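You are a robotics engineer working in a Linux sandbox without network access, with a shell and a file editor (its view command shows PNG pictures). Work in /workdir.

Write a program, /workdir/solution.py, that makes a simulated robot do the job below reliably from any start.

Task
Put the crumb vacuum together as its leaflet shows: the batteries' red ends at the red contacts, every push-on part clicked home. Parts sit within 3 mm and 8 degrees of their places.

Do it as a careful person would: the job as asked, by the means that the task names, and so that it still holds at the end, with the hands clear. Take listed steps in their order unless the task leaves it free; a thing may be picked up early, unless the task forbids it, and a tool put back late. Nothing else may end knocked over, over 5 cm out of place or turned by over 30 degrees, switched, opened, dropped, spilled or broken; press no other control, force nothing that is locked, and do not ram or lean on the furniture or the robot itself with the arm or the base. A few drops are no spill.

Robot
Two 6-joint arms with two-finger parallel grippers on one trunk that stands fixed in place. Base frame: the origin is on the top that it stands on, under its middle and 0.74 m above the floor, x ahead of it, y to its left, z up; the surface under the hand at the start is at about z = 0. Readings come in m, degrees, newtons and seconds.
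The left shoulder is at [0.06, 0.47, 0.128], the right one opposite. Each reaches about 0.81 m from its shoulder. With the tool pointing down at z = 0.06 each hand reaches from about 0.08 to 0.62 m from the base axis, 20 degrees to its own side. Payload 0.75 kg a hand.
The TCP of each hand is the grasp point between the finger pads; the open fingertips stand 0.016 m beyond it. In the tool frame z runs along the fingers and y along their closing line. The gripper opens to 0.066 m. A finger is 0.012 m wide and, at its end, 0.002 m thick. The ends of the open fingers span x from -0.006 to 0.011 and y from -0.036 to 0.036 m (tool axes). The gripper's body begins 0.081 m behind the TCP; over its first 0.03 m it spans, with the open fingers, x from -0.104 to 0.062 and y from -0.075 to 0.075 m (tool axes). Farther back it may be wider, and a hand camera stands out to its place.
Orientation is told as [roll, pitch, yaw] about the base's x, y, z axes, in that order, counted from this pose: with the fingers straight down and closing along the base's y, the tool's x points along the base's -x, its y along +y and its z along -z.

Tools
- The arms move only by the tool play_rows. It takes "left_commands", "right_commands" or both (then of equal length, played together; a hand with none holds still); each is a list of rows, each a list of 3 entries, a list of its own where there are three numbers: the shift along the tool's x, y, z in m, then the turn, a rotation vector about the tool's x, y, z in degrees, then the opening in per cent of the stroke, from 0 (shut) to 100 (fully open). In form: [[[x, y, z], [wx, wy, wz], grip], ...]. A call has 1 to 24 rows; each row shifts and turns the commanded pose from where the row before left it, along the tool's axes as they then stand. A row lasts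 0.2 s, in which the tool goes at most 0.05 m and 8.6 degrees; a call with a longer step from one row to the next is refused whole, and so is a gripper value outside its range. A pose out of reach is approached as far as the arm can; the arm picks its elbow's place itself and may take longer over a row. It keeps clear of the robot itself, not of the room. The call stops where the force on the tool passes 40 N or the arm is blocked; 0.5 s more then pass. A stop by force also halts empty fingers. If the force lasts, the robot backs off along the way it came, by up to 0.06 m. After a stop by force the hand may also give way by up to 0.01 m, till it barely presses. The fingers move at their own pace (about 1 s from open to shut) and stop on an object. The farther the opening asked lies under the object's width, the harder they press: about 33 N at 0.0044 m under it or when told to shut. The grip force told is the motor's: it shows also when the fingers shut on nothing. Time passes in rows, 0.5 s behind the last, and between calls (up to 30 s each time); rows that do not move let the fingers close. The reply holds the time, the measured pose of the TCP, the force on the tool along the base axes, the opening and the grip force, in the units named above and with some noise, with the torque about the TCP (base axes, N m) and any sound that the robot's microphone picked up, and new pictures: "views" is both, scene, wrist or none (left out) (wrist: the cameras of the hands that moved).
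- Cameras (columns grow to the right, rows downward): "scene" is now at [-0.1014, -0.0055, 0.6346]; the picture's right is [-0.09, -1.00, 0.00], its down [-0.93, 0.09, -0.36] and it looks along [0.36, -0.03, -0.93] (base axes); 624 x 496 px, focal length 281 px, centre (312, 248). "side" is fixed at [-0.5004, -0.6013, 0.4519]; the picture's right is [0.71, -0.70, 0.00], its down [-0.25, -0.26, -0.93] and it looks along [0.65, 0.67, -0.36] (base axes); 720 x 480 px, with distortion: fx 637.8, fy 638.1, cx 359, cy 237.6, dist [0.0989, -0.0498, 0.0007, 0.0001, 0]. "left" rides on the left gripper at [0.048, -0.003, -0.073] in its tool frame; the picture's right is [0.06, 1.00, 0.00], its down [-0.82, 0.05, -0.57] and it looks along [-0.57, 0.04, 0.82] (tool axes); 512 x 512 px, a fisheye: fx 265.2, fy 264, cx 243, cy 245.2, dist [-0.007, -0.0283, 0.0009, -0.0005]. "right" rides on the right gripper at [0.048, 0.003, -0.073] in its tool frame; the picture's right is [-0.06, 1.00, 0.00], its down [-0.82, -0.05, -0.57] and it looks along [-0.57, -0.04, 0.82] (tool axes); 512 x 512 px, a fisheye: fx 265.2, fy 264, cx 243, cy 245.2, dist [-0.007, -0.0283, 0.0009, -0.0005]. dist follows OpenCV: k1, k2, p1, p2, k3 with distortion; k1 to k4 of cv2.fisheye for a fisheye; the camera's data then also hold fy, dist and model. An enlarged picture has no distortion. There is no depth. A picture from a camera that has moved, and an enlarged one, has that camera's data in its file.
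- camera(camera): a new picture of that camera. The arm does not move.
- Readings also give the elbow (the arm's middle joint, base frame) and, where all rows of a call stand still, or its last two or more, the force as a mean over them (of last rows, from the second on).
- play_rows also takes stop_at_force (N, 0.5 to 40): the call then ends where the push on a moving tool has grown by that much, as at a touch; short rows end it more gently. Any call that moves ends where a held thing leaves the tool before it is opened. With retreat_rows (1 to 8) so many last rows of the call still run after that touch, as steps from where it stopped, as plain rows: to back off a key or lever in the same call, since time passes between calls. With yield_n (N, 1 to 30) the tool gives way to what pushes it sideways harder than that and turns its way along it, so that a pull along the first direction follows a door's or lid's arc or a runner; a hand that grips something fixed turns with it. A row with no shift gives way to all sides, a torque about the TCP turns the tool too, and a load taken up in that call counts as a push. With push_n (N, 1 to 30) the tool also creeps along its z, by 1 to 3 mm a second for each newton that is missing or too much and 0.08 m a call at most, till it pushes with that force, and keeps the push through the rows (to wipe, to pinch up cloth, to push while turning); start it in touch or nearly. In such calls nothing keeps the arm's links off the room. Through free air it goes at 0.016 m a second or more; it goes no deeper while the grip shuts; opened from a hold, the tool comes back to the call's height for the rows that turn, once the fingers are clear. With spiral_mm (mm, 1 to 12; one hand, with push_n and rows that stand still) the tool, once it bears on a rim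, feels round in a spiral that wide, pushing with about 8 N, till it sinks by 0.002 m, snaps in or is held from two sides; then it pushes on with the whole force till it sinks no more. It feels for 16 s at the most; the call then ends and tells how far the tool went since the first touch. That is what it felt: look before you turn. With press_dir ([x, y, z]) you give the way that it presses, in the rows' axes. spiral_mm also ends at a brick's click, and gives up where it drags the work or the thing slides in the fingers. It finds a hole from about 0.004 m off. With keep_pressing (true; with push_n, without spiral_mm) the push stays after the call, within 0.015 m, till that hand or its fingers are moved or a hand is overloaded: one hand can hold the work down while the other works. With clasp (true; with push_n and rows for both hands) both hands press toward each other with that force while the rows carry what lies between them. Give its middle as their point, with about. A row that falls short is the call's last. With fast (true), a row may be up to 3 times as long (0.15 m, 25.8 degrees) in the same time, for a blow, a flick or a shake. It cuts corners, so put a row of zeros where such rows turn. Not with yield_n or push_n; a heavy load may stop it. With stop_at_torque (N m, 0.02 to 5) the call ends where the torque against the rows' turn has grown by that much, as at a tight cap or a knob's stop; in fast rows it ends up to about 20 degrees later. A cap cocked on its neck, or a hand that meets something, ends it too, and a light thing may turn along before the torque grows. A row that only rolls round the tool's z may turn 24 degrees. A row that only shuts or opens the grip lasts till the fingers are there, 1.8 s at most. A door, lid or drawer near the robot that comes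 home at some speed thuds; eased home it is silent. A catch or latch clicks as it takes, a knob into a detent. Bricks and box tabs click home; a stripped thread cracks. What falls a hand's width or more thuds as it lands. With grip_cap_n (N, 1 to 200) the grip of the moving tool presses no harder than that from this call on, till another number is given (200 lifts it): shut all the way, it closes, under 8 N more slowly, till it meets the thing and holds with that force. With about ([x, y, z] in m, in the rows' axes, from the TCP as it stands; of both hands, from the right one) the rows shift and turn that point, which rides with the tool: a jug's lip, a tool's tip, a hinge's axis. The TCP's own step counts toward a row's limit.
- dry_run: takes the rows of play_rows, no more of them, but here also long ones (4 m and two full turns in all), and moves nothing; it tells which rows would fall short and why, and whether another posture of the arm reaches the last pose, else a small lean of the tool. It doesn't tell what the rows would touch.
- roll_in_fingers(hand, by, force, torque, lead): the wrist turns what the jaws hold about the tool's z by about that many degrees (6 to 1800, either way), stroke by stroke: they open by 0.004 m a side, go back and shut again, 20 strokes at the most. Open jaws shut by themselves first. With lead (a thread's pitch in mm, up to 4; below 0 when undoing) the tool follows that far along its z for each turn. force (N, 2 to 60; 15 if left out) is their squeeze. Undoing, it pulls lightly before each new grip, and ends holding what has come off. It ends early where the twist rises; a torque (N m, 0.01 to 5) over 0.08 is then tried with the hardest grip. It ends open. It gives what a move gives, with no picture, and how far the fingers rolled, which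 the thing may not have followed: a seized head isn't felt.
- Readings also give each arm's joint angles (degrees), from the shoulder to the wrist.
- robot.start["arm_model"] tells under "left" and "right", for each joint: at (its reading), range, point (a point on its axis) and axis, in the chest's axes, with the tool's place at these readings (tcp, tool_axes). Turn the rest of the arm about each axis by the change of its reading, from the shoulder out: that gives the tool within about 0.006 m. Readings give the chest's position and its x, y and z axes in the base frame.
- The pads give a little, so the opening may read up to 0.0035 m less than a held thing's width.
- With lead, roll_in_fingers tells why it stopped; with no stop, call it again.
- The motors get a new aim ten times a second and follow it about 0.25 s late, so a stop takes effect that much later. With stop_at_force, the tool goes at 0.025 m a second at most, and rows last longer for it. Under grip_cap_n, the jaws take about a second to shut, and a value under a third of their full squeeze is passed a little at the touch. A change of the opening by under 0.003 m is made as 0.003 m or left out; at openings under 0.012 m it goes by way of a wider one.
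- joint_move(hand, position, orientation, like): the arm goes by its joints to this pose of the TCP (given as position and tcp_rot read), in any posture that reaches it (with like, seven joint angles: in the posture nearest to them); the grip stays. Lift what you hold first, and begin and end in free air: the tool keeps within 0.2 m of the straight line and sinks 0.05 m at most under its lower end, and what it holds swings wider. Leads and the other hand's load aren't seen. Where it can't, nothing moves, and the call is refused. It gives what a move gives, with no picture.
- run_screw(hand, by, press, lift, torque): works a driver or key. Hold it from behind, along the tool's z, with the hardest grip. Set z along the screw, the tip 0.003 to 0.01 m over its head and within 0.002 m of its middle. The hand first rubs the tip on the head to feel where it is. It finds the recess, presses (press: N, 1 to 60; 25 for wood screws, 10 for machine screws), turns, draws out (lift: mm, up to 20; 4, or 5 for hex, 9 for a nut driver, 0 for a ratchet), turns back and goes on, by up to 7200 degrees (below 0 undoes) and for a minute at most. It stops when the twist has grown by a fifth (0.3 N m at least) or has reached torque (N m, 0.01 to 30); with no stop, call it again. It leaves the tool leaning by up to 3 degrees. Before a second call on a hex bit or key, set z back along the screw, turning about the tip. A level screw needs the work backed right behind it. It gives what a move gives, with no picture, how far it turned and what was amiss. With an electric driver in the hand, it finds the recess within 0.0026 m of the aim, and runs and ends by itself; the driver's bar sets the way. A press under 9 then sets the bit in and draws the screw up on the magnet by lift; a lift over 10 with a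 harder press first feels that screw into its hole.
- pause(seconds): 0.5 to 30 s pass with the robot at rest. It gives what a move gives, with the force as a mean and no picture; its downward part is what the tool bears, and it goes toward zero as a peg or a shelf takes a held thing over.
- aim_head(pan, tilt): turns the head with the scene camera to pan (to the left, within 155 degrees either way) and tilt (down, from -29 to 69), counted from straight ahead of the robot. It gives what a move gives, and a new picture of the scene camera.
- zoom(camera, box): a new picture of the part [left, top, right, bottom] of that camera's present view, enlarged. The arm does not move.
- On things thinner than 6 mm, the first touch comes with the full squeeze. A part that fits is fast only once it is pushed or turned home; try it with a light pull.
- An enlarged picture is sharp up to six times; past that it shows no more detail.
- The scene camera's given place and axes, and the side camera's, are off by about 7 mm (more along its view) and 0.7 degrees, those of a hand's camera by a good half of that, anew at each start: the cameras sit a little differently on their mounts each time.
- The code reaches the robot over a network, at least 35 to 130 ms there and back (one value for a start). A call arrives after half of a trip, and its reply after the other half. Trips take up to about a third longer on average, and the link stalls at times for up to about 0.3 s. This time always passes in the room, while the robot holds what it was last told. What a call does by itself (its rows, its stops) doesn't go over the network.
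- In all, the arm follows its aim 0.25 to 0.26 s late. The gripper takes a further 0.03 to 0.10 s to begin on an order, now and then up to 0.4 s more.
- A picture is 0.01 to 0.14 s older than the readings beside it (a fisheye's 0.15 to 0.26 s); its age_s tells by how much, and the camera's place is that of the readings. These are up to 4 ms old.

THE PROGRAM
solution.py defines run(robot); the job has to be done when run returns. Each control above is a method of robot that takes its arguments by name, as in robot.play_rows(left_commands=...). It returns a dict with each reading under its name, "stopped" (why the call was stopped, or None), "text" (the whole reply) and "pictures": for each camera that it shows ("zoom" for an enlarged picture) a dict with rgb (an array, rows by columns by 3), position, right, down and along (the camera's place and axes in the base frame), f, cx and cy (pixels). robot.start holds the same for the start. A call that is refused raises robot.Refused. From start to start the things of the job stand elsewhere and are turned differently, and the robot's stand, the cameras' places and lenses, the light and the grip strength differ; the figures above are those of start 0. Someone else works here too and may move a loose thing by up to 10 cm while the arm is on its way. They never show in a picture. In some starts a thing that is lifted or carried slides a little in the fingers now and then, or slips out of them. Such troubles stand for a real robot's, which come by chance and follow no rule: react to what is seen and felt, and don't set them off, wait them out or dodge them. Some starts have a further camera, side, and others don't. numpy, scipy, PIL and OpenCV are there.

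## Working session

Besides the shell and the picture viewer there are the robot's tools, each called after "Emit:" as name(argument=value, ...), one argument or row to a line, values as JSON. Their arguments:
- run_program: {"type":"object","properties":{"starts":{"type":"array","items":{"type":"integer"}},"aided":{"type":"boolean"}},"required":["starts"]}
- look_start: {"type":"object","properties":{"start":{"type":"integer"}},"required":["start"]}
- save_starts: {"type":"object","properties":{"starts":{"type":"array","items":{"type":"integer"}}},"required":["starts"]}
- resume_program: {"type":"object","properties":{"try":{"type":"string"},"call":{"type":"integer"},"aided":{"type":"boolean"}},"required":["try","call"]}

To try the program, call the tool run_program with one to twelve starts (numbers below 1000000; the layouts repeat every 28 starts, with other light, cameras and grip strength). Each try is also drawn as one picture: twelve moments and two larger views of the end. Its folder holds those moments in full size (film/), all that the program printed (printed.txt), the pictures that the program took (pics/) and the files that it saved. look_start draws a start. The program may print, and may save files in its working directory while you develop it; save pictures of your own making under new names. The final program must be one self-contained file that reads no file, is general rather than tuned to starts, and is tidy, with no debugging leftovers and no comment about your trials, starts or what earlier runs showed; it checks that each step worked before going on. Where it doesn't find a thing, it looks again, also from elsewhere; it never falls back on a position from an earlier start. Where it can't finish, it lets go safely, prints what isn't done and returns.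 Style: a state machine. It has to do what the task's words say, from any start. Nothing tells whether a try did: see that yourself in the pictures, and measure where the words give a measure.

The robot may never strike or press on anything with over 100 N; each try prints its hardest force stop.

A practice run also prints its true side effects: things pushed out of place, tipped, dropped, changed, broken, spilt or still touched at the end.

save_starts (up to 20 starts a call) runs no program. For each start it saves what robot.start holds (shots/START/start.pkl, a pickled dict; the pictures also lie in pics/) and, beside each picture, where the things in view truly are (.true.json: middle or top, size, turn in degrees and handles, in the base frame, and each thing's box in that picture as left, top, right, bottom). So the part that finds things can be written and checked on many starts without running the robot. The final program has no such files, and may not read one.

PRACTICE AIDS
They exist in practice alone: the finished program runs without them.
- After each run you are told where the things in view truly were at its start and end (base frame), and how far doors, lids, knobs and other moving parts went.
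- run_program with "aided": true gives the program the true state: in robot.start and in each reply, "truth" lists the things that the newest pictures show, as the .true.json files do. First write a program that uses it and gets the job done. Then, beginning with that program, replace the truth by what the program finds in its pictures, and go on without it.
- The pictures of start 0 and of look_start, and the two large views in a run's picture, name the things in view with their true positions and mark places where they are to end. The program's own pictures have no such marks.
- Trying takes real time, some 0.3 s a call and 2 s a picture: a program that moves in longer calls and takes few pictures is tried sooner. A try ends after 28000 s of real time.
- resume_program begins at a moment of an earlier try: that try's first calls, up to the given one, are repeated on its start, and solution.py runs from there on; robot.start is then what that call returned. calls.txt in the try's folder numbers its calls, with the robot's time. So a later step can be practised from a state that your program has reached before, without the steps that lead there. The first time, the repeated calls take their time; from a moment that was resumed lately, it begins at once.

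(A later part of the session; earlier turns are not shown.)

```bash
cd /workdir; cut -c1-150 runs/018_start1/log.txt | head -120
```

```text
== [0] pick inlet valve t=59 call=37 cpu=1
  fit#0 inlet valve sup 0.90 n 455 at [ 96.14 185.66   9.85] d [ 0.1  -0.26  0.67] tilt 0.4 true [ 93. 185.   9.] 0
  at grip [ 0.53 -0.21 -0.35] [ 0.5 -1.  -1.5]
  width 26.1 [ 0.54 -0.71 -0.25]
  fit#1 inlet valve sup 0.87 n 382 at [ 96.12 185.62  31.18] d [-0.22  0.11  0.18] tilt 0.5 true [ 93. 185.  30.] 0
== [1] carry inlet valve t=79 call=51 cpu=2
  fit#2 inlet valve sup 0.95 n 365 at [195.    -7.89  26.48] d [-0.16 -0.74 -0.06] tilt 0.3 true [191.  -9.  26.] 0
  fit#3 dust pot sup 0.83 n 759 at [195.28  -9.52  20.99] d [-0.   -0.24 -0.2 ] tilt 0.1 true [191. -10.  21.] 0
== [2] insert inlet valve t=85 call=56 cpu=4
  push cmd 9.5 F 0 at [0.13 0.09 9.55] F [-1.9  6.8  0. ] tilt 0.2 w 28.7 
  push cmd 7.5 F 0 at [ 0.38 -2.27  7.3 ] F [-0.3  0.4  1.4] tilt 0.4 w 28.7 
  push cmd 5.5 F 0 at [ 0.38 -2.27  7.1 ] F [ 1.9 -1.8  5.3] tilt 0.4 w 28.7 
  push cmd 5.5 F 3 at [ 0.5  -2.63  6.58] F [0.  0.4 6.8] tilt 0.6 w 28.7 
  push cmd 3.5 F 3 at [ 0.72 -2.39  5.18] F [-0.9  3.6  6.4] tilt 0.5 w 28.7 
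  push cmd 3.5 F 6 at [ 0.96 -1.59  1.97] F [ 0.7 -1.3  5.2] tilt 0.4 w 29.0 
  push cmd 1.5 F 6 at [ 0.96 -1.69  1.67] F [1.2 1.4 8.7] tilt 0.4 w 28.7 
  push cmd -0.5 F 6 at [ 0.68 -2.12  1.26] F [ 0.8 -1.5  9.9] tilt 0.5 w 28.7 
  push cmd -0.5 F 9 at [ 0.8  -1.88 -0.26] F [ 0.6  2.6 10.5] tilt 0.7 w 29.0 
  push cmd -2.5 F 9 at [ 0.79 -1.85 -0.25] F [-1.7  8.1 11.5] tilt 0.6 w 28.7 
  push cmd -2.5 F 12 at [ 0.89 -1.95 -0.65] F [ 0.4  0.9 14.8] tilt 0.6 w 29.0 
  push cmd -2.5 F 15 at [ 1.09 -1.92 -2.94] F [-0.8  4.3 14.4] tilt 0.5 w 29.0 
  push cmd -2.5 F 18 at [ 1.1  -1.93 -4.05] F [ 1.7 -1.5 15.6] tilt 0.5 w 29.0 
  push cmd -2.5 F 21 at [ 0.99 -1.9  -5.94] F [-0.8  5.8 15.2] tilt 0.4 w 29.0 
  push cmd -2.5 F 24 at [ 1.09 -1.9  -6.04] F [ 1.9 -1.5 20.2] tilt 0.4 w 28.7 
  push cmd -2.5 F 27 at [ 1.1  -1.93 -6.05] F [-0.7  5.6 20. ] tilt 0.5 w 28.7 
  push cmd 0.0 F 0 at [ 0.9  -2.03 -6.05] F [0.  0.9 2.9] tilt 0.5 w 28.7 
== [3] check inlet valve t=111 call=79 cpu=4
  fit#4 inlet valve sup 0.98 n 455 at [195.93 -10.19  17.27] d [ 0.62 -0.7   1.29] tilt 0.3 true [192. -11.  17.] 0
  sits [ 0.65 -0.7   1.29] 0.272
== [4] calibrate mesh filter t=112 call=81 cpu=4
== [5] locate mesh filter t=112 call=81 cpu=4
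  fit#5 mesh filter sup 0.92 n 560 at [225.95 183.55   9.14] d [-0.96  1.21  0.78] tilt 0.2 true [223. 183.  10.] 0
== [6] pick mesh filter t=118 call=86 cpu=5
  fit#6 mesh filter sup 0.90 n 781 at [225.73 183.45   9.33] d [-0.23 -0.09  0.19] tilt 0.3 true [223. 183.  10.] 0
  at grip [-0.04 -1.33  0.78] [-0.3  0.  -1.8]
  width 4.9 [-0.35 -0.93  0.88]
  fit#7 mesh filter sup 0.91 n 309 at [225.27 184.1   29.51] d [-0.37  0.48  0.02] tilt 0.1 true [222. 183.  31.] 0
== [7] carry mesh filter t=144 call=103 cpu=6
  fit#8 mesh filter sup 0.91 n 311 at [204.2  -26.35  50.16] d [-0.29 -0.59  0.1 ] tilt 0.5 true [200. -27.  52.] 0
  fit#9 dust pot sup 0.80 n 494 at [195.65 -10.27  20.75] d [ 0.34 -0.78 -0.24] tilt 0.2 true [192. -11.  21.] 0
== [8] insert mesh filter t=150 call=108 cpu=7
  push cmd 15.5 F 0 at [ 0.63  1.21 14.91] F [-0.5  6.8 -2.1] tilt 0.4 w 4.9 
  push cmd 13.5 F 0 at [ 0.55 -1.37 13.34] F [ 1.1 -1.7  2.2] tilt 0.4 w 4.9 
  push cmd 11.5 F 0 at [ 0.47 -1.51 12.02] F [ 1.  -2.8  4. ] tilt 0.5 w 4.9 
  push cmd 9.5 F 0 at [ 0.6  -2.08 11.6 ] F [ 0.3 -1.6  5.4] tilt 0.7 w 4.9 
  push cmd 9.5 F 3 at [ 0.15 -0.45  7.04] F [ 0.2 -1.2  2.8] tilt 0.3 w 4.9 
  push cmd 7.5 F 3 at [-0.19  0.49  4.18] F [0.7 1.8 2.6] tilt 0.1 w 4.9 
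  push cmd 5.5 F 3 at [ 0.15 -0.58  3.26] F [ 1.  -1.8  2.3] tilt 0.1 w 4.9 
  push cmd 3.5 F 3 at [ 0.17 -0.52  1.34] F [ 1.  -1.2  2.8] tilt 0.2 w 4.9 
  push cmd 1.5 F 3 at [-0.03 -0.72  0.64] F [ 2.3 -2.2  6.3] tilt 0.2 w 4.9 
  push cmd -0.5 F 3 at [-0.02 -0.82  0.24] F [ 1.9 -1.9  9. ] tilt 0.2 w 4.9 
  push cmd -2.5 F 3 at [-0.01 -1.06  0.23] F [ 2.6 -3.3 11.5] tilt 0.3 w 4.9 
  push cmd -2.5 F 6 at [ 0.1  -1.29  0.22] F [-0.6  5.8 11.8] tilt 0.4 w 4.9 
  push cmd -2.5 F 9 at [ 0.1  -1.29  0.22] F [ 1.5 -0.5 15.7] tilt 0.4 w 4.9 
  push cmd -2.5 F 12 at [ 0.22 -1.33  0.11] F [ 0.   0.7 16.3] tilt 0.5 w 4.9 
  push cmd -2.5 F 15 at [ 0.22 -1.27  0.1 ] F [ 0.6  0.2 18. ] tilt 0.6 w 4.9 
  push cmd -2.5 F 18 at [ 0.33 -1.31  0.08] F [ 0.8 -1.9 21.9] tilt 0.7 w 4.9 
  push cmd -2.5 F 21 at [ 0.33 -1.31  0.08] F [ 0.7  1.9 21.2] tilt 0.7 w 4.9 
  push cmd -2.5 F 24 at [ 0.33 -1.41  0.08] F [ 0.6 -0.5 25.9] tilt 0.7 w 4.9 
  push cmd -2.5 F 27 at [ 0.34 -1.45 -0.13] F [-0.6  5.2 25.6] tilt 0.8 w 4.9 
  push cmd 0.0 F 0 at [-0.23  0.07  1.24] F [-0.8  2.  -2.4] tilt 0.2 w 4.9 
== [9] check mesh filter t=181 call=136 cpu=7
  fit#10 mesh filter sup 0.86 n 838 at [195.53 -11.04  33.19] d [-0.14 -0.83  0.44] tilt 0.4 true [191. -12.  35.] 0
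  sits [-0.12 -0.81  0.44] 0.387
== [10] calibrate fan housing t=183 call=138 cpu=8
== [11] locate fan housing t=183 call=138 cpu=8
  fit#11 fan housing sup 0.63 n 553 at [248.   317.04  21.37] d [-2.04 -0.22  1.26] tilt 0.5 true [246. 317.  20.] 0
== [12] pick fan housing t=190 call=143 cpu=9
  fit#12 fan housing sup 0.79 n 623 at [247.71 317.53  21.34] d [-0.29  0.49 -0.03] tilt 0.3 true [246. 317.  20.] 0
  at grip [-0.85  0.71 -1.36] [-1.6  1.2 -3.6]
  width 3.8 [-0.85  0.71 -1.16]
  fit#13 fan housing sup 0.79 n 459 at [249.62 315.21  43.76] d [-0.13 -0.28  0.06] tilt 0.6 true [248. 315.  43.] 1
== [13] carry fan housing t=212 call=158 cpu=10
  fit#14 fan housing sup 0.46 n 453 at [204.78 -30.8   57.56] d [-1.52 -1.92 -1.87] tilt 2.1 true [202. -30.  60.] 0
  fit#15 dust pot sup 0.61 n 150 at [196.57 -15.2   17.82] d [ 0.9  -4.99 -2.94] tilt 0.1 true [192. -12.  21.] 0
== [14] insert fan housing t=219 call=163 cpu=11
  push cmd 10.5 F 0 at [-1.5   0.34 11.48] F [-1.   1.1 -0.4] tilt 0.1 w 3.8 
  push cmd 8.5 F 0 at [-1.6  -1.33  9.68] F [ 1.  -1.6  4.2] tilt 0.3 w 3.8 
  push cmd 6.5 F 0 at [-1.48 -2.08  8.87] F [ 0.7 -0.1  5.7] tilt 0.4 w 3.8 
  push cmd 6.5 F 3 at [-1.86 -2.58  7.86] F [-0.1 -0.1  7.6] tilt 0.6 w 3.8 
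  push cmd 4.5 F 3 at [-1.86 -2.48  7.86] F [-0.5 -0.1  8.2] tilt 0.6 w 3.8 
  push cmd 4.5 F 6 at [-1.86 -2.68  7.56] F [-0.3 -0.4 10.6] tilt 0.6 w 3.8 
  push cmd 4.5 F 9 at [-1.43 -2.83  7.16] F [-0.8  1.4 13.8] tilt 0.7 w 3.8 
  push cmd 4.5 F 12 at [-1.77 -3.26  6.55] F [ 0.  -2.7 16.6] tilt 0.8 w 3.8 
  push cmd 4.5 F 15 at [-1.6  -3.4   6.33] F [ 0.7 -2.3 17.5] tilt 0.9 w 3.8 
  push cmd 4.5 F 18 at [-1.6  -3.5   6.23] F [ 0.1 -2.7 20.9] tilt 0.9 w 3.8 
  push cmd 4.5 F 21 at [-1.55 -3.48  6.22] F [-2.4  6.2 22.4] tilt 0.9 w 3.8 
  push cmd 4.5 F 24 at [-1.5  -3.47  6.22] F [ 0.4 -1.5 28.2] tilt 0.9 w 3.8 
  push cmd 4.5 F 27 at [-1.38 -3.49  6.2 ] F [-1.9  4.7 26. ] tilt 1.1 w 3.8 
  push cmd 0.0 F 0 at [-1.8  -0.38  6.48] F [ 0.4 -0.1 -3.5] tilt 0.2 w 3.8 
== [15] check fan housing t=245 call=185 cpu=12
  fit#16 fan housing sup 0.65 n 968 at [195.54 -14.64  54.57] d [-1.04  0.53  7.76] tilt 6.2 true [192. -15.  55.] 6
  sits [-1.18  2.25  7.85] 6.208
== [16] calibrate fan wheel t=247 call=187 cpu=12
== [17] locate fan wheel t=247 call=187 cpu=12
  fit#17 fan wheel sup 0.77 n 582 at [ 73.54 311.    13.04] d [ 1.91 -1.04  0.6 ] tilt 0.7 true [ 71. 310.  13.] 0
== [18] pick fan wheel t=255 call=192 cpu=13
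  fit#18 fan wheel sup 0.63 n 950 at [ 73.45 310.9   12.58] d [-0.1  -0.1  -0.46] tilt 1.1 true [ 71. 310.  13.] 0
  at grip [-0.26  1.07  0.15] [-1.4 -0.5 -3.7]
  width 12.2 [-0.27  1.27  0.25]
  fit#19 fan wheel sup 0.59 n 648 at [ 73.6  309.37  33.35] d [0.09 0.08 0.98] tilt 0.3 true [ 71. 309.  33.] 0
== [19] carry fan wheel t=274 call=206 cpu=14
  fit#20 fan wheel sup 0.63 n 618 at [198.41 -11.09  64.21] d [-0.11 -0.56 -0.07] tilt 3.5 true [194. -12.  65.] 3
  fit#21 fan housing sup 0.11 n 337 at [210.16 -21.5   43.78] d [13.58 -6.33 -3.03] tilt 0.0 true [215. -88.  55.] 7
e 1040, in run
    state = state()
  File "solution.py", line 1257, in carry
    self.measure_base(arm, step.base, 0.01, (-3, 0, 3))
    ~~~~~~~~~~~~~~~~~^^^^^^^^^^^^^^^^^^^^^^^^^^^^^^^^^^
  File "solution.py", line 1119, in measure_base
    T = self.measure(arm, base, guess, radius, covers, depths, slack=(10, 10, 1.5, 0.7, 0)).T
        ~~~~~~~~~~~~^^^^^^^^^^^^^^^^^^^^^^^^^^^^^^^^^^^^^^^^^^^^^^^^^^^^^^^^^^^^^^^^^^^^^^^
  File "solution.py", line 1100, in measure
    raise Setback(f'the {part.name} is not where it was expected')
<run_path>.Setback: the fan housing is not where it was expected
```

```bash
cd /workdir && ls && wc -l src/*.py dev/*.py && cat build.sh resume.py && cat src/a_geom.py src/b_view.py
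```

```text
__pycache__
build.sh
dev
grid.py
mont.py
moved.py
pics
resume.py
runs
shots
show.py
solution.py
src
start0
tt.py
tt2.py
v
   118 src/a_geom.py
   101 src/b_view.py
   240 src/c_model.py
    61 src/d_parts.py
   317 src/e_arm.py
   110 src/f_scene.py
    55 src/g_steps.py
   282 src/h_job.py
    54 dev/base.py
    53 dev/bundle.py
    23 dev/e1.py
    27 dev/e2.py
    33 dev/e3.py
    94 dev/e4.py
    35 dev/e5.py
    52 dev/fing.py
    11 dev/fits.py
    89 dev/hooks.py
    38 dev/hough.py
     6 dev/jl.py
    30 dev/lib.py
    23 dev/t1.py
    16 dev/t10.py
    12 dev/t11.py
    11 dev/t12.py
     8 dev/t13.py
    25 dev/t14.py
    21 dev/t15.py
     5 dev/t16.py
    10 dev/t17.py
    21 dev/t18.py
    12 dev/t19.py
    24 dev/t2.py
     8 dev/t20.py
    26 dev/t21.py
    16 dev/t3.py
    17 dev/t4.py
    33 dev/t5.py
    20 dev/t6.py
    27 dev/t7.py
     8 dev/t8.py
    20 dev/t9.py
  2192 total
#!/bin/bash
# build.sh [final | python lines for the dev build]
cd /workdir
if [ "$1" = final ]; then cat src/*.py | grep -v '#DEV$' > solution.py
else { cat src/*.py dev/hooks.py; echo "STOP=99"; printf '%s\n' "$@"; } > solution.py; fi
python3 -m py_compile solution.py && wc -l solution.py
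# resume.py run snapshot [python lines]: builds a dev solution that resumes there
import sys,pickle,glob,zlib,base64,subprocess
run=glob.glob('/workdir/runs/%s*'%sys.argv[1]); assert len(run)==1,run
d=pickle.load(open(run[0]+'/data.pkl','rb')); snap=d['snaps'][int(sys.argv[2])]
blob=base64.b64encode(zlib.compress(pickle.dumps(dict(snap=snap,start=d['start'])))).decode()
open('/workdir/v/resume.txt','w').write("import zlib,base64\nRESUME=pickle.loads(zlib.decompress(base64.b64decode('%s')))\n"%blob)
subprocess.run(['/workdir/build.sh']+sys.argv[3:]); open('/workdir/solution.py','a').write(open('/workdir/v/resume.txt').read())
print('try',run[0].split('/')[-1],'call',snap['call'],snap['state'],'t',snap['t'])
"""Puts the crumb vacuum together as its leaflet shows.

Parts are found by fitting edge models to camera pictures.  The head camera says
roughly where a part is; the hand cameras measure it against the fingers.  All
lengths are in metres and all poses are 4 x 4 matrices in the base frame.
"""
import copy

import cv2
import numpy as np
from scipy.spatial.transform import Rotation

MM = 0.001
UP = np.array([0.0, 0.0, 1.0])
TOOL_DOWN = np.diag([-1.0, 1.0, -1.0])


# ---------------------------------------------------------------- geometry

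def unit(v):
    v = np.asarray(v, float)
    return v / np.maximum(np.linalg.norm(v, axis=-1, keepdims=True), 1e-12)


def pose(rotation=np.eye(3), position=(0, 0, 0)):
    T = np.eye(4)
    T[:3, :3], T[:3, 3] = rotation, position
    return T


def inverse(T):
    return pose(T[:3, :3].T, -T[:3, :3].T @ T[:3, 3])


def apply(T, points):
    return np.asarray(points, float) @ T[:3, :3].T + T[:3, 3]


def shift(x=0.0, y=0.0, z=0.0):
    return pose(position=(x, y, z))


def moved(T, offset):
    return pose(T[:3, :3], T[:3, 3] + offset)


def rotation_by(vector):
    """The rotation matrix of a rotation vector in radians."""
    return cv2.Rodrigues(np.asarray(vector, float))[0]


def rotation_vector(R):
    return Rotation.from_matrix(R).as_rotvec()


def nearest_rotation(M):
    u, _, vt = np.linalg.svd(M)
    return u @ vt


def turn(axis, degrees):
    return rotation_by(unit(axis) * np.radians(degrees))


def turn_onto(a, b):
    """The smallest rotation that takes direction a to direction b."""
    axis = np.cross(unit(a), unit(b))
    if np.linalg.norm(axis) < 1e-9:
        return np.eye(3) if np.dot(a, b) > 0 else turn(np.cross(a, [0.6, 0.8, 0.1]), 180)
    return turn(axis, angle_between(a, b))


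def angle_between(a, b):
    return np.degrees(np.arccos(np.clip(unit(a) @ unit(b), -1, 1)))


def heading(v):
    return np.degrees(np.arctan2(v[1], v[0]))


def bearing(degrees):
    return turn(UP, degrees)[:, 0]


def wrap(degrees, period=360):
    return (degrees + period / 2) % period - period / 2


def flat(v):
    return np.array([v[0], v[1], 0.0])


def upright(position, yaw=0.0):
    return pose(turn(UP, yaw), position)


def lying(position, yaw):
    """The pose of a turned part whose axis lies level and points along yaw."""
    return pose(turn(UP, yaw) @ turn([0, 1, 0], 90), position)


def tilt_of(T):
    return angle_between(T[:3, 2], UP)


def apart(a, b):
    """The level distance between two points."""
    return float(np.hypot(a[0] - b[0], a[1] - b[1]))


def from_rpy(rpy):
    return Rotation.from_euler('xyz', rpy, degrees=True).as_matrix() @ TOOL_DOWN


def to_rpy(R):
    return Rotation.from_matrix(R @ TOOL_DOWN).as_euler('xyz', degrees=True)


# ---------------------------------------------------------------- pictures

def camera_pose(picture):
    axes = np.column_stack([picture['right'], picture['down'], picture['along']])
    return pose(nearest_rotation(axes), picture['position'])


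def colour_change(step):
    """The size of a difference in tone; a change of hue counts more than one of brightness."""
    grey = step.mean(-1)
    return np.sqrt(grey ** 2 + 3 * ((step - grey[..., None]) ** 2).mean(-1))


class View:
    """A picture with the lens of its camera, taken from the pose T."""

    def __init__(self, picture, T):
        self.rgb, self.T = picture['rgb'], T
        self.height, self.width = self.rgb.shape[:2]
        self.f = np.array([picture['f'], picture.get('fy', picture['f'])])
        self.c = np.array([picture['cx'], picture['cy']])
        self.fisheye = picture['dist'] if picture.get('model') == 'fisheye' else None
        self.colour = cv2.GaussianBlur(self.rgb.astype(np.float32), (0, 0), 0.7)
        self.tone = np.log(self.colour + 25)
        self.grain = 1.5 * float(np.median(np.abs(np.diff(self.tone[::4].mean(2), axis=1))))
        self.hidden = np.zeros((self.height, self.width), np.uint8)
        if self.fisheye is not None:
            self.hidden[:] = 1
            cv2.circle(self.hidden, tuple(int(c) for c in self.c), int(self.f[0] * 1.03), 0, -1)
        self.layers = {}

    @property
    def eye(self):
        return self.T[:3, 3]

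    def bend(self, theta):
        k, t2 = self.fisheye, theta * theta
        return theta * (1 + t2 * (k[0] + t2 * (k[1] + t2 * (k[2] + t2 * k[3]))))

    def project(self, points):
        p = (np.asarray(points, float) - self.eye) @ self.T[:3, :3]
        if self.fisheye is None:
            return p[..., :2] / np.maximum(p[..., 2:], 1e-3) * self.f + self.c
        r = np.maximum(np.linalg.norm(p[..., :2], axis=-1, keepdims=True), 1e-12)
        return p[..., :2] / r * self.bend(np.minimum(np.arctan2(r, p[..., 2:]), 1.4)) * self.f + self.c

    def rays(self, pixels):
        q = (np.asarray(pixels, float) - self.c) / self.f
        z = np.ones(q.shape[:-1] + (1,))
        if self.fisheye is not None:
            r = np.maximum(np.linalg.norm(q, axis=-1, keepdims=True), 1e-12)
            theta = r
            for _ in range(8):
                theta = np.minimum(theta + r - self.bend(theta), 1.4)
            q, z = q / r * np.sin(theta), np.cos(theta)
        return unit(np.concatenate([q, z], -1)) @ self.T[:3, :3].T

    def pixels_per_metre(self, point):
        side = unit(np.cross(point - self.eye, self.T[:3, 1] + 0.01))
        return max(np.linalg.norm(self.project(point + side * MM) - self.project(point)) / MM, 100)

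    def shows(self, pixels, margin=2):
        u, v = pixels[..., 0], pixels[..., 1]
        inside = (u > margin) & (u < self.width - 1 - margin) & (v > margin) & (v < self.height - 1 - margin)
        rows = np.clip(v, 0, self.height - 1).astype(int)
        return inside & (self.hidden[rows, np.clip(u, 0, self.width - 1).astype(int)] == 0)

    def hide(self, corners):
        """Marks the convex body with these corners as standing in the way."""
        share = np.linspace(0, 1, 9)[:, None, None, None]
        pixels = self.project((corners[:, None] * share + corners * (1 - share)).reshape(-1, 3))
        outline = cv2.convexHull(np.clip(pixels, -20000, 20000).astype(np.int32))
        cv2.fillConvexPoly(self.hidden, outline, 1)
        cv2.polylines(self.hidden, [outline], True, 1, 5)

    def sample(self, image, pixels):
        """The image's values at pixel positions of any array shape."""
        points = np.asarray(pixels, np.float32).reshape(-1, 2)
        grid = np.resize(points, (-(-len(points) // 1024), 1024, 2))
        values = cv2.remap(image, grid, None, cv2.INTER_LINEAR, borderMode=cv2.BORDER_REPLICATE)
        return values.reshape(-1, *image.shape[2:])[:len(points)].reshape(pixels.shape[:-1] + image.shape[2:])

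    def contrast(self, pixels, normals):
        """How strongly the colour changes across a line through each pixel."""
        return colour_change(self.sample(self.tone, pixels + normals * 0.75)
                             - self.sample(self.tone, pixels - normals * 0.75))

    def edge_layers(self, shrink):
        """For eight directions, where the shrunken picture has an edge that faces that way."""
        if shrink not in self.layers:
            size = (self.width // shrink, self.height // shrink)
            whole = np.s_[:size[1] * shrink, :size[0] * shrink]
            tone = cv2.resize(self.tone[whole], size, interpolation=cv2.INTER_AREA)
            free = cv2.resize(self.hidden[whole], size, interpolation=cv2.INTER_NEAREST) == 0
            dy, dx = np.gradient(tone, axis=(0, 1))
            change = np.array([colour_change(dx * float(np.cos(a)) + dy * float(np.sin(a)))
                               for a in np.arange(8) * np.pi / 8])
            self.layers[shrink] = np.tanh((change - np.roll(change, 4, 0)) / 0.05) * free
        return self.layers[shrink]
```

```bash
cd /workdir && cat src/c_model.py src/d_parts.py
```

```text
# ---------------------------------------------------------------- edge models

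class Shape:
    """A turned body with some blocks on it, given in millimetres.

    outline: (radius, height) corners of the section; rings: the circular edges that show;
    sides: (radius, from, to) of the cylinders whose flanks show; blocks: (middle, half size);
    lines: (from, to) of further straight edges, which repeat every period degrees round the axis.
    """

    def __init__(self, outline, rings, sides=(), blocks=(), lines=(), period=0):
        corners = np.array(outline, float).reshape(-1, 2) * MM
        self.faces = np.stack([corners, np.roll(corners, -1, 0)], 1)
        self.rings = np.array(rings, float).reshape(-1, 2) * MM
        self.sides = np.array(sides, float).reshape(-1, 3) * MM
        self.blocks = np.array(blocks, float).reshape(-1, 2, 3) * MM
        self.lines = np.array(lines, float).reshape(-1, 2, 3) * MM
        self.period, self.stretch = period, np.ones(3)
        self.radius, self.top = corners.max(0)
        self.bottom = corners[:, 1].min()
        self.middle = (self.top + self.bottom) / 2 * UP
        self.size = np.hypot(self.radius, self.top - self.middle[2])
        self.turned = Shape(outline, rings, sides) if period else self

    def squashed(self, share):
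        """The same shape pressed to this share of its width along its y."""
        shape = copy.copy(self)
        shape.stretch, shape.turned = np.array([1, share, 1]), shape
        return shape

    def surface(self, spacing=3 * MM):
        """Points all over the body."""
        lines = [*self.lines, *(edge for block in self.blocks for edge in top_edges(*block))]
        points = [along_lines(lines, spacing)[0]] if lines else []
        for r, z in np.vstack([self.faces[:, 0], along_lines(self.faces, spacing)[0]]):
            points.append(circle(r, z, int(2 * np.pi * r / spacing) + 1))
        return np.concatenate(points)

    def edges(self, eye, spacing):
        """Points on the edges and the edges' directions there, for a camera at eye."""
        eye, points, tangents, lines = eye / self.stretch, [], [], list(self.lines)
        for r, z in self.rings:
            points.append(circle(r, z, max(8, int(2 * np.pi * r / spacing))))
            tangents.append(unit(np.cross(UP, points[-1])))
        for r, low, high in self.sides:
            if np.hypot(*eye[:2]) > 1.5 * r:
                for sign in (-1, 1):
                    out = bearing(heading(eye) + sign * np.degrees(np.arccos(r / np.hypot(*eye[:2])))) * r
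                    lines.append((out + low * UP, out + high * UP))
        if lines:
            p, t = along_lines(lines, spacing)
            points.append(p)
            tangents.append(t)
        return np.concatenate(points) * self.stretch, np.concatenate(tangents) * self.stretch

    def covers(self, points, eye, gap=1.0 * MM):
        """Which of the points this body hides from a camera at eye."""
        points, d = points / self.stretch, unit((eye - points) / self.stretch)
        with np.errstate(all='ignore'):
            (r0, z0), (r1, z1) = self.faces[:, 0].T[..., None], self.faces[:, 1].T[..., None]
            pp, pd, dd = (points[:, :2] ** 2).sum(1), (points[:, :2] * d[:, :2]).sum(1), (d[:, :2] ** 2).sum(1)
            t = (z0 - points[:, 2]) / d[:, 2]
            r = np.sqrt(pp + 2 * t * pd + t * t * dd)
            hit = ((z0 == z1) & (t > gap) & ((r - r0) * (r - r1) < 0)).any(0)
            slope = (r1 - r0) / (z1 - z0)
            base, rate = r0 + slope * (points[:, 2] - z0), slope * d[:, 2]
            a, b, c = dd - rate ** 2, pd - base * rate, pp - base ** 2
            for sign in (-1, 1):
                t = (-b + sign * np.sqrt(b * b - a * c)) / a
                z = points[:, 2] + t * d[:, 2]
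                hit |= ((t > gap) & ((z - z0) * (z - z1) < 0)).any(0)
            for middle, half in self.blocks:
                ends = np.sort([(middle - half - points) / d, (middle + half - points) / d], 0)
                hit |= ends[1].min(1) > np.maximum(ends[0].max(1), 0) + gap / 2
        return hit


def circle(radius, height, count=12):
    angles = np.linspace(0, 2 * np.pi, count, endpoint=False)
    return np.column_stack([radius * np.cos(angles), radius * np.sin(angles), np.full(count, height)])


def top_edges(middle, half):
    corners = [np.add(middle, np.multiply(half, s)) for s in ((1, 1, 1), (-1, 1, 1), (-1, -1, 1), (1, -1, 1))]
    return list(zip(corners, corners[1:] + corners[:1]))


def along_lines(lines, spacing):
    """Points spread over straight lines, and the lines' directions there."""
    points, tangents = [], []
    for a, b in lines:
        n = max(1, int(np.linalg.norm(b - a) / spacing))
        points.append(a + (np.arange(n)[:, None] + 0.5) / n * (b - a))
        tangents.append(np.tile(unit(b - a), (n, 1)))
    return np.concatenate(points), np.concatenate(tangents)


def unhidden(view, points, covers):
    """Which of the points the view shows past the covers, a list of (shape, pose)."""
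    seen = view.shows(view.project(points))
    for shape, place in covers:
        back = inverse(place)
        seen[seen] = ~shape.covers(apply(back, points[seen]), apply(back, view.eye))
    return seen


def visible_edges(view, shape, T, covers=(), spacing=4.0):
    """Those edge points of the shape, in its own frame, that the view can show."""
    step = max(spacing / view.pixels_per_metre(apply(T, shape.middle)), 0.5 * MM)
    points, tangents = shape.edges(apply(inverse(T), view.eye), step)
    seen = unhidden(view, apply(T, points), [(shape, T), *covers])
    return points[seen], tangents[seen]


def drawn(view, T, points, tangents):
    """Where edge points fall in the picture, and the edges' normals there."""
    pixels = view.project(apply(T, points))
    along = unit(view.project(apply(T, points + tangents * 0.1 * MM)) - pixels)
    return pixels, along[..., ::-1] * [1, -1]


def nearest_edges(view, pixels, normals, reach):
    """For each pixel, the way along its normal to the likeliest edge, and that edge's strength."""
    coarse = max(1.0, reach / 4)
    steps = np.arange(-np.ceil(reach / coarse) - 1, np.ceil(reach / coarse) + 1.1, 0.5) * coarse
    line = pixels[:, None] + steps[:, None] * normals[:, None]
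    along = normals[:, None, ::-1] * [1.3, -1.3] * coarse
    c = sum(view.contrast(line + k * along, normals[:, None] * coarse) for k in (-1, 0, 1)) / 3
    left, mid, right = c[:, :-2], c[:, 1:-1], c[:, 2:]
    strength = np.tanh(np.maximum(mid - view.grain, 0) / (0.06 * coarse))
    score = (mid >= left) * (mid > right) * strength * np.exp(-0.5 * (steps[1:-1] / (0.6 * reach)) ** 2)
    rows, k = np.arange(len(pixels)), score.argmax(1)
    a, b, c = left[rows, k], mid[rows, k], right[rows, k]
    way = steps[1:-1][k] + 0.25 * coarse * np.clip((a - c) / np.minimum(a - 2 * b + c, -1e-9), -1, 1)
    return way, strength[rows, k] * (score[rows, k] > 0)


class Fit:
    """A pose found by fitting: the share of the model's edges that the picture bears out, their
    number, and what the picture tells of the pose (the inverse of its covariance)."""

    def __init__(self, T, support=0.0, count=0, information=np.zeros((6, 6))):
        self.T, self.support, self.count, self.information = T, support, count, information


def fit(view, shape, start, slack, covers=(), reach=1.5 * MM, prior=None):
    """Moves the shape from the pose start till its edges lie on the picture's.

    slack: how far the pose may lie from prior (or start): (x, y, z) in mm along the view's
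    reference axes, then tilt and spin in degrees, across and about the shape's own axis.
    """
    T, prior = start.copy(), start if prior is None else prior
    sigma = np.concatenate([np.array(slack[:3]) * MM, np.radians([slack[3], slack[3], slack[4]])]) + 1e-7
    scale = view.pixels_per_metre(apply(T, shape.middle))
    fine = max(2.0, 0.3 * MM * scale)
    for span in np.geomspace(max(reach * scale, 1.5 * fine), fine, 6):
        points, tangents = visible_edges(view, shape, T, covers, max(4.0, span))
        if len(points) < 10:
            return Fit(T)
        pixels, normals = drawn(view, T, points, tangents)
        way, strength = nearest_edges(view, pixels, normals, span)
        goal = pixels + way[:, None] * normals
        world = apply(T, points)
        slope = np.stack([((view.project(world + e * 1e-5) - pixels) * normals).sum(1) for e in np.eye(3)], 1) / 1e-5
        J = np.hstack([slope, np.cross(points, slope @ T[:3, :3])])
        for width in (0.6, 0.45, 0.35, 0.3):
            miss = ((goal - view.project(apply(T, points))) * normals).sum(1)
            Jw = J.T * strength / (1 + (miss / (width * span)) ** 2) ** 2 / fine ** 2
            off = np.concatenate([prior[:3, 3] - T[:3, 3], rotation_vector(T[:3, :3].T @ prior[:3, :3])])
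            step = np.linalg.solve(Jw @ J + np.diag(sigma ** -2), Jw @ miss + off / sigma ** 2)
            T = pose(T[:3, :3] @ rotation_by(step[3:]), T[:3, 3] + step[:3])
    return Fit(T, float(np.mean(strength * np.exp(-0.5 * (miss / (0.4 * fine)) ** 2))), len(points), Jw @ J)


def spun(view, shape, T, covers=()):
    """T turned about the shape's axis till its straight edges match the picture best."""
    points, tangents = along_lines(shape.lines, 2 * MM)
    blur = max(1.0, 0.4 * MM * view.pixels_per_metre(T[:3, 3]))

    def match(turned):
        pixels, normals = drawn(view, turned, points, tangents)
        change = view.contrast(pixels, normals * blur) - view.contrast(pixels, normals[:, ::-1] * [blur, -blur])
        return np.sum(np.tanh(change / 0.1) * unhidden(view, apply(turned, points), covers))

    return max((T @ upright((0, 0, 0), angle) for angle in np.arange(0, shape.period, 1.5)), key=match)


def slide(view, shape, start, radius, covers=()):
    """Slides the shape's edges over the picture, up to radius from start.  Gives the two best
    matches as (score, pose); a pose keeps its height where the camera looks down on it."""
    middle = apply(start, shape.middle)
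    scale = view.pixels_per_metre(middle)
    shrink = int(np.clip(shape.size * scale // 30, 1, 5))
    points, tangents = visible_edges(view, shape, start, covers, 2.5 * shrink)
    if len(points) < 10:
        return []
    chosen = np.linspace(0, len(points) - 1, min(len(points), 120)).astype(int)
    pixels, normals = drawn(view, start, points[chosen], tangents[chosen])
    layers = view.edge_layers(shrink)
    n = int(min(radius * scale / shrink + 1, 80))
    total = np.zeros((2 * n + 1, 2 * n + 1), np.float32)
    facing = np.round(np.arctan2(normals[:, 1], normals[:, 0]) * 8 / np.pi).astype(int) % 8
    for (u, v), k in zip(np.round((pixels + 0.5) / shrink - 0.5).astype(int) - n, facing):
        patch = layers[k, max(v, 0):v + 2 * n + 1, max(u, 0):u + 2 * n + 1]
        top, left = max(-v, 0), max(-u, 0)
        total[top:top + patch.shape[0], left:left + patch.shape[1]] += patch
    matches, sight = [], middle - view.eye
    keep = UP if abs(unit(sight)[2]) > 0.5 else unit(sight)
    for _ in range(2):
        _, score, _, at = cv2.minMaxLoc(total)
        ray = view.rays(view.project(middle) + (np.array(at) - n) * shrink)
        matches.append((score / len(pixels), moved(start, ray * (sight @ keep) / (ray @ keep) - sight)))
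        cv2.circle(total, at, 4, -len(pixels), -1)
    return matches


def best_matches(view, shape, starts, radius, covers=(), keep=3, wanted=lambda T: True):
    """The few wanted poses, within radius of any of the starts, where the shape's edges match best."""
    matches = sorted((m for T in starts for m in slide(view, shape, T, radius, covers)), key=lambda m: -m[0])
    poses = []
    for _, T in matches[:40 * keep]:
        new = all(angle_between(T[:3, 2], other[:3, 2]) > 12 or np.linalg.norm((T - other)[:3, 3]) > 2 * MM
                  for other in poses)
        if new and wanted(T):
            poses.append(T)
            if len(poses) == keep:
                break
    return poses


def search(view, shape, starts, radius, slack, covers=(), keep=3, wanted=lambda T: True):
    """The best fit of the shape, at any spin, within radius of any of the starts."""
    poses = best_matches(view, shape.turned, starts, radius, covers, keep, wanted)
    fits = [fit(view, shape.turned, T, (*slack[:4], 0), covers) for T in poses]
    best = max(fits, key=lambda f: f.support, default=Fit(starts[0]))
    if shape.period and best.count:
        best = fit(view, shape, spun(view, shape, best.T, covers), (*slack[:4], 3), covers, 0.7 * MM)
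    return best


# ---------------------------------------------------------------- the parts

def mirrored(points):
    return [(sx * x, sy * y, z) for x, y, z in points for sx in (-1, 1) for sy in (-1, 1)]


def spokes(count, inner, outer, height, half_width):
    return [tuple(turn(UP, 360 * k / count) @ (r, side * half_width, height) for r in (inner, outer))
            for k in range(count) for side in (-1, 1)]


CONTACTS = [(middle, (6, 1.4, 6)) for middle in mirrored([(28, 27.4, 19.9)])]
GUIDES = [((x, 0, 17.4), (1.2, 4, 3.5)) for x in (-36.7, -19.3, 19.3, 36.7)]
BAR = ((0, 0, 7.6), (18, 3, 4.4))
RIM = top_edges((0, 0, 7), (135, 130, 7)) + top_edges((0, 0, 7), (131, 126, 7))
STAND = ((-75, -20, 13), (15, 15, 9))
CRADLES = [((-75, y, 7.5), (4, 1.5, 3.5)) for y in (30.5, 48.5, 80.5, 98.5)]

POT = Shape(
    [(7.7, 0), (49, 0), (52, 3), (52, 34), (49, 34), (49, 42), (46.4, 42), (45.4, 41), (45.4, 29), (41.8, 29),
     (41.8, 26), (48, 26), (48, 3), (11.1, 3), (11.1, 18), (7.7, 18)],
    rings=[(52, 34), (49, 34), (49, 42), (46.4, 42), (45.4, 41), (45.4, 29), (41.8, 29), (41.8, 26), (11.1, 18),
           (7.7, 18)],
    sides=[(52, 4, 33)])
VALVE = Shape(
    [(11.4, 0), (14.8, 0), (14.8, 8.8), (13.8, 10), (0, 10), (0, 7), (11.4, 7)],
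    rings=[(14.8, 8.8), (14.8, 0), (13.8, 10)], sides=[(14.8, 1, 8)])
FILTER = Shape(
    [(0, 0), (44.7, 0), (44.7, 8), (39.8, 8), (39.8, 3.2), (0, 3.2)],
    rings=[(44.7, 8), (39.8, 8), (39.8, 3.2), (44.7, 0)],
    blocks=[BAR], lines=top_edges(*BAR) + top_edges((0, 0, 3.3), (18, 3, 0)), period=180)
HOUSING = Shape(
    [(49.3, 0), (53, 0), (53, 32), (50.3, 32), (49.3, 31), (49.3, 12), (15.8, 12), (15.8, 8.6), (49.3, 8.6)],
    rings=[(53, 32), (50.3, 32), (49.3, 31), (49.3, 12), (53, 0), (15.8, 12)], sides=[(53, 1, 31)])
FAN = Shape(
    [(2.85, 0), (27.9, 0), (27.9, 3), (7.05, 3), (7.05, 17), (3.9, 17), (2.85, 16)],
    rings=[(27.9, 3), (7.05, 17), (3.9, 17), (2.85, 16), (27.9, 0)], lines=spokes(8, 10, 27, 11, 1), period=45)
DECK = Shape(
    [(2.8, 11), (45, 11), (45, 0), (48.8, 0), (48.8, 4.9), (52.8, 4.9), (52.8, 7.9), (48.9, 7.9), (48.9, 11.9),
     (47.1, 13.9), (15.6, 13.9), (15.6, 28.9), (13.7, 28.9), (12.5, 27.7), (12.5, 13.9), (2.8, 13.9)],
    rings=[(52.8, 4.9), (52.8, 7.9), (48.9, 7.9), (48.9, 11.9), (47.1, 13.9), (15.6, 28.9), (13.7, 28.9),
           (12.5, 27.7), (2.8, 13.9), (15.6, 13.9)],
    blocks=CONTACTS + GUIDES, lines=[edge for block in CONTACTS + GUIDES for edge in top_edges(*block)], period=180)
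MOTOR = Shape(
    [(0, -18), (1.5, -18), (1.5, 0), (11, 0), (12, 1), (12, 25), (11, 26), (0, 26)],
    rings=[(11, 0), (12, 1), (12, 22), (12, 25), (11, 26), (1.5, -17.5)], sides=[(12, 2, 24), (1.5, -17, -1)])
BATTERY = Shape(
    [(0, -25), (7, -25), (7, 25), (0, 25)], rings=[(7, -24.6), (7, 10), (7, 24.6)], sides=[(7, -24, 24)])
SHELL = Shape(
    [(49.3, 0), (52.8, 0), (52.8, 21.8), (20.9, 37.8), (20.9, 49.9), (12.9, 49.9), (11.9, 48.9), (11.9, 37.9),
     (0, 37.9), (0, 34), (20, 34), (49.3, 20)],
    rings=[(52.8, 21.8), (52.8, 0), (20.9, 37.8), (20.9, 49.9), (12.9, 49.9), (11.9, 48.9), (11.9, 37.9)],
    sides=[(52.8, 1, 21), (20.9, 39, 49)])
BUTTON = Shape(
    [(0, 0), (10, 0), (11.45, 1.4), (11.45, 18.5), (9.95, 20), (0, 20)],
    rings=[(11.45, 18.5), (9.95, 20), (11.45, 1.4)], sides=[(11.45, 2, 18)])
TRAYS = {'left': Shape([(0, 0), (60, 0)], rings=[], lines=RIM),
         'right': Shape([(0, 0), (60, 0)], rings=[], blocks=[STAND] + CRADLES, lines=RIM + top_edges(*STAND))}
TRAY_FLOOR = 4 * MM
```

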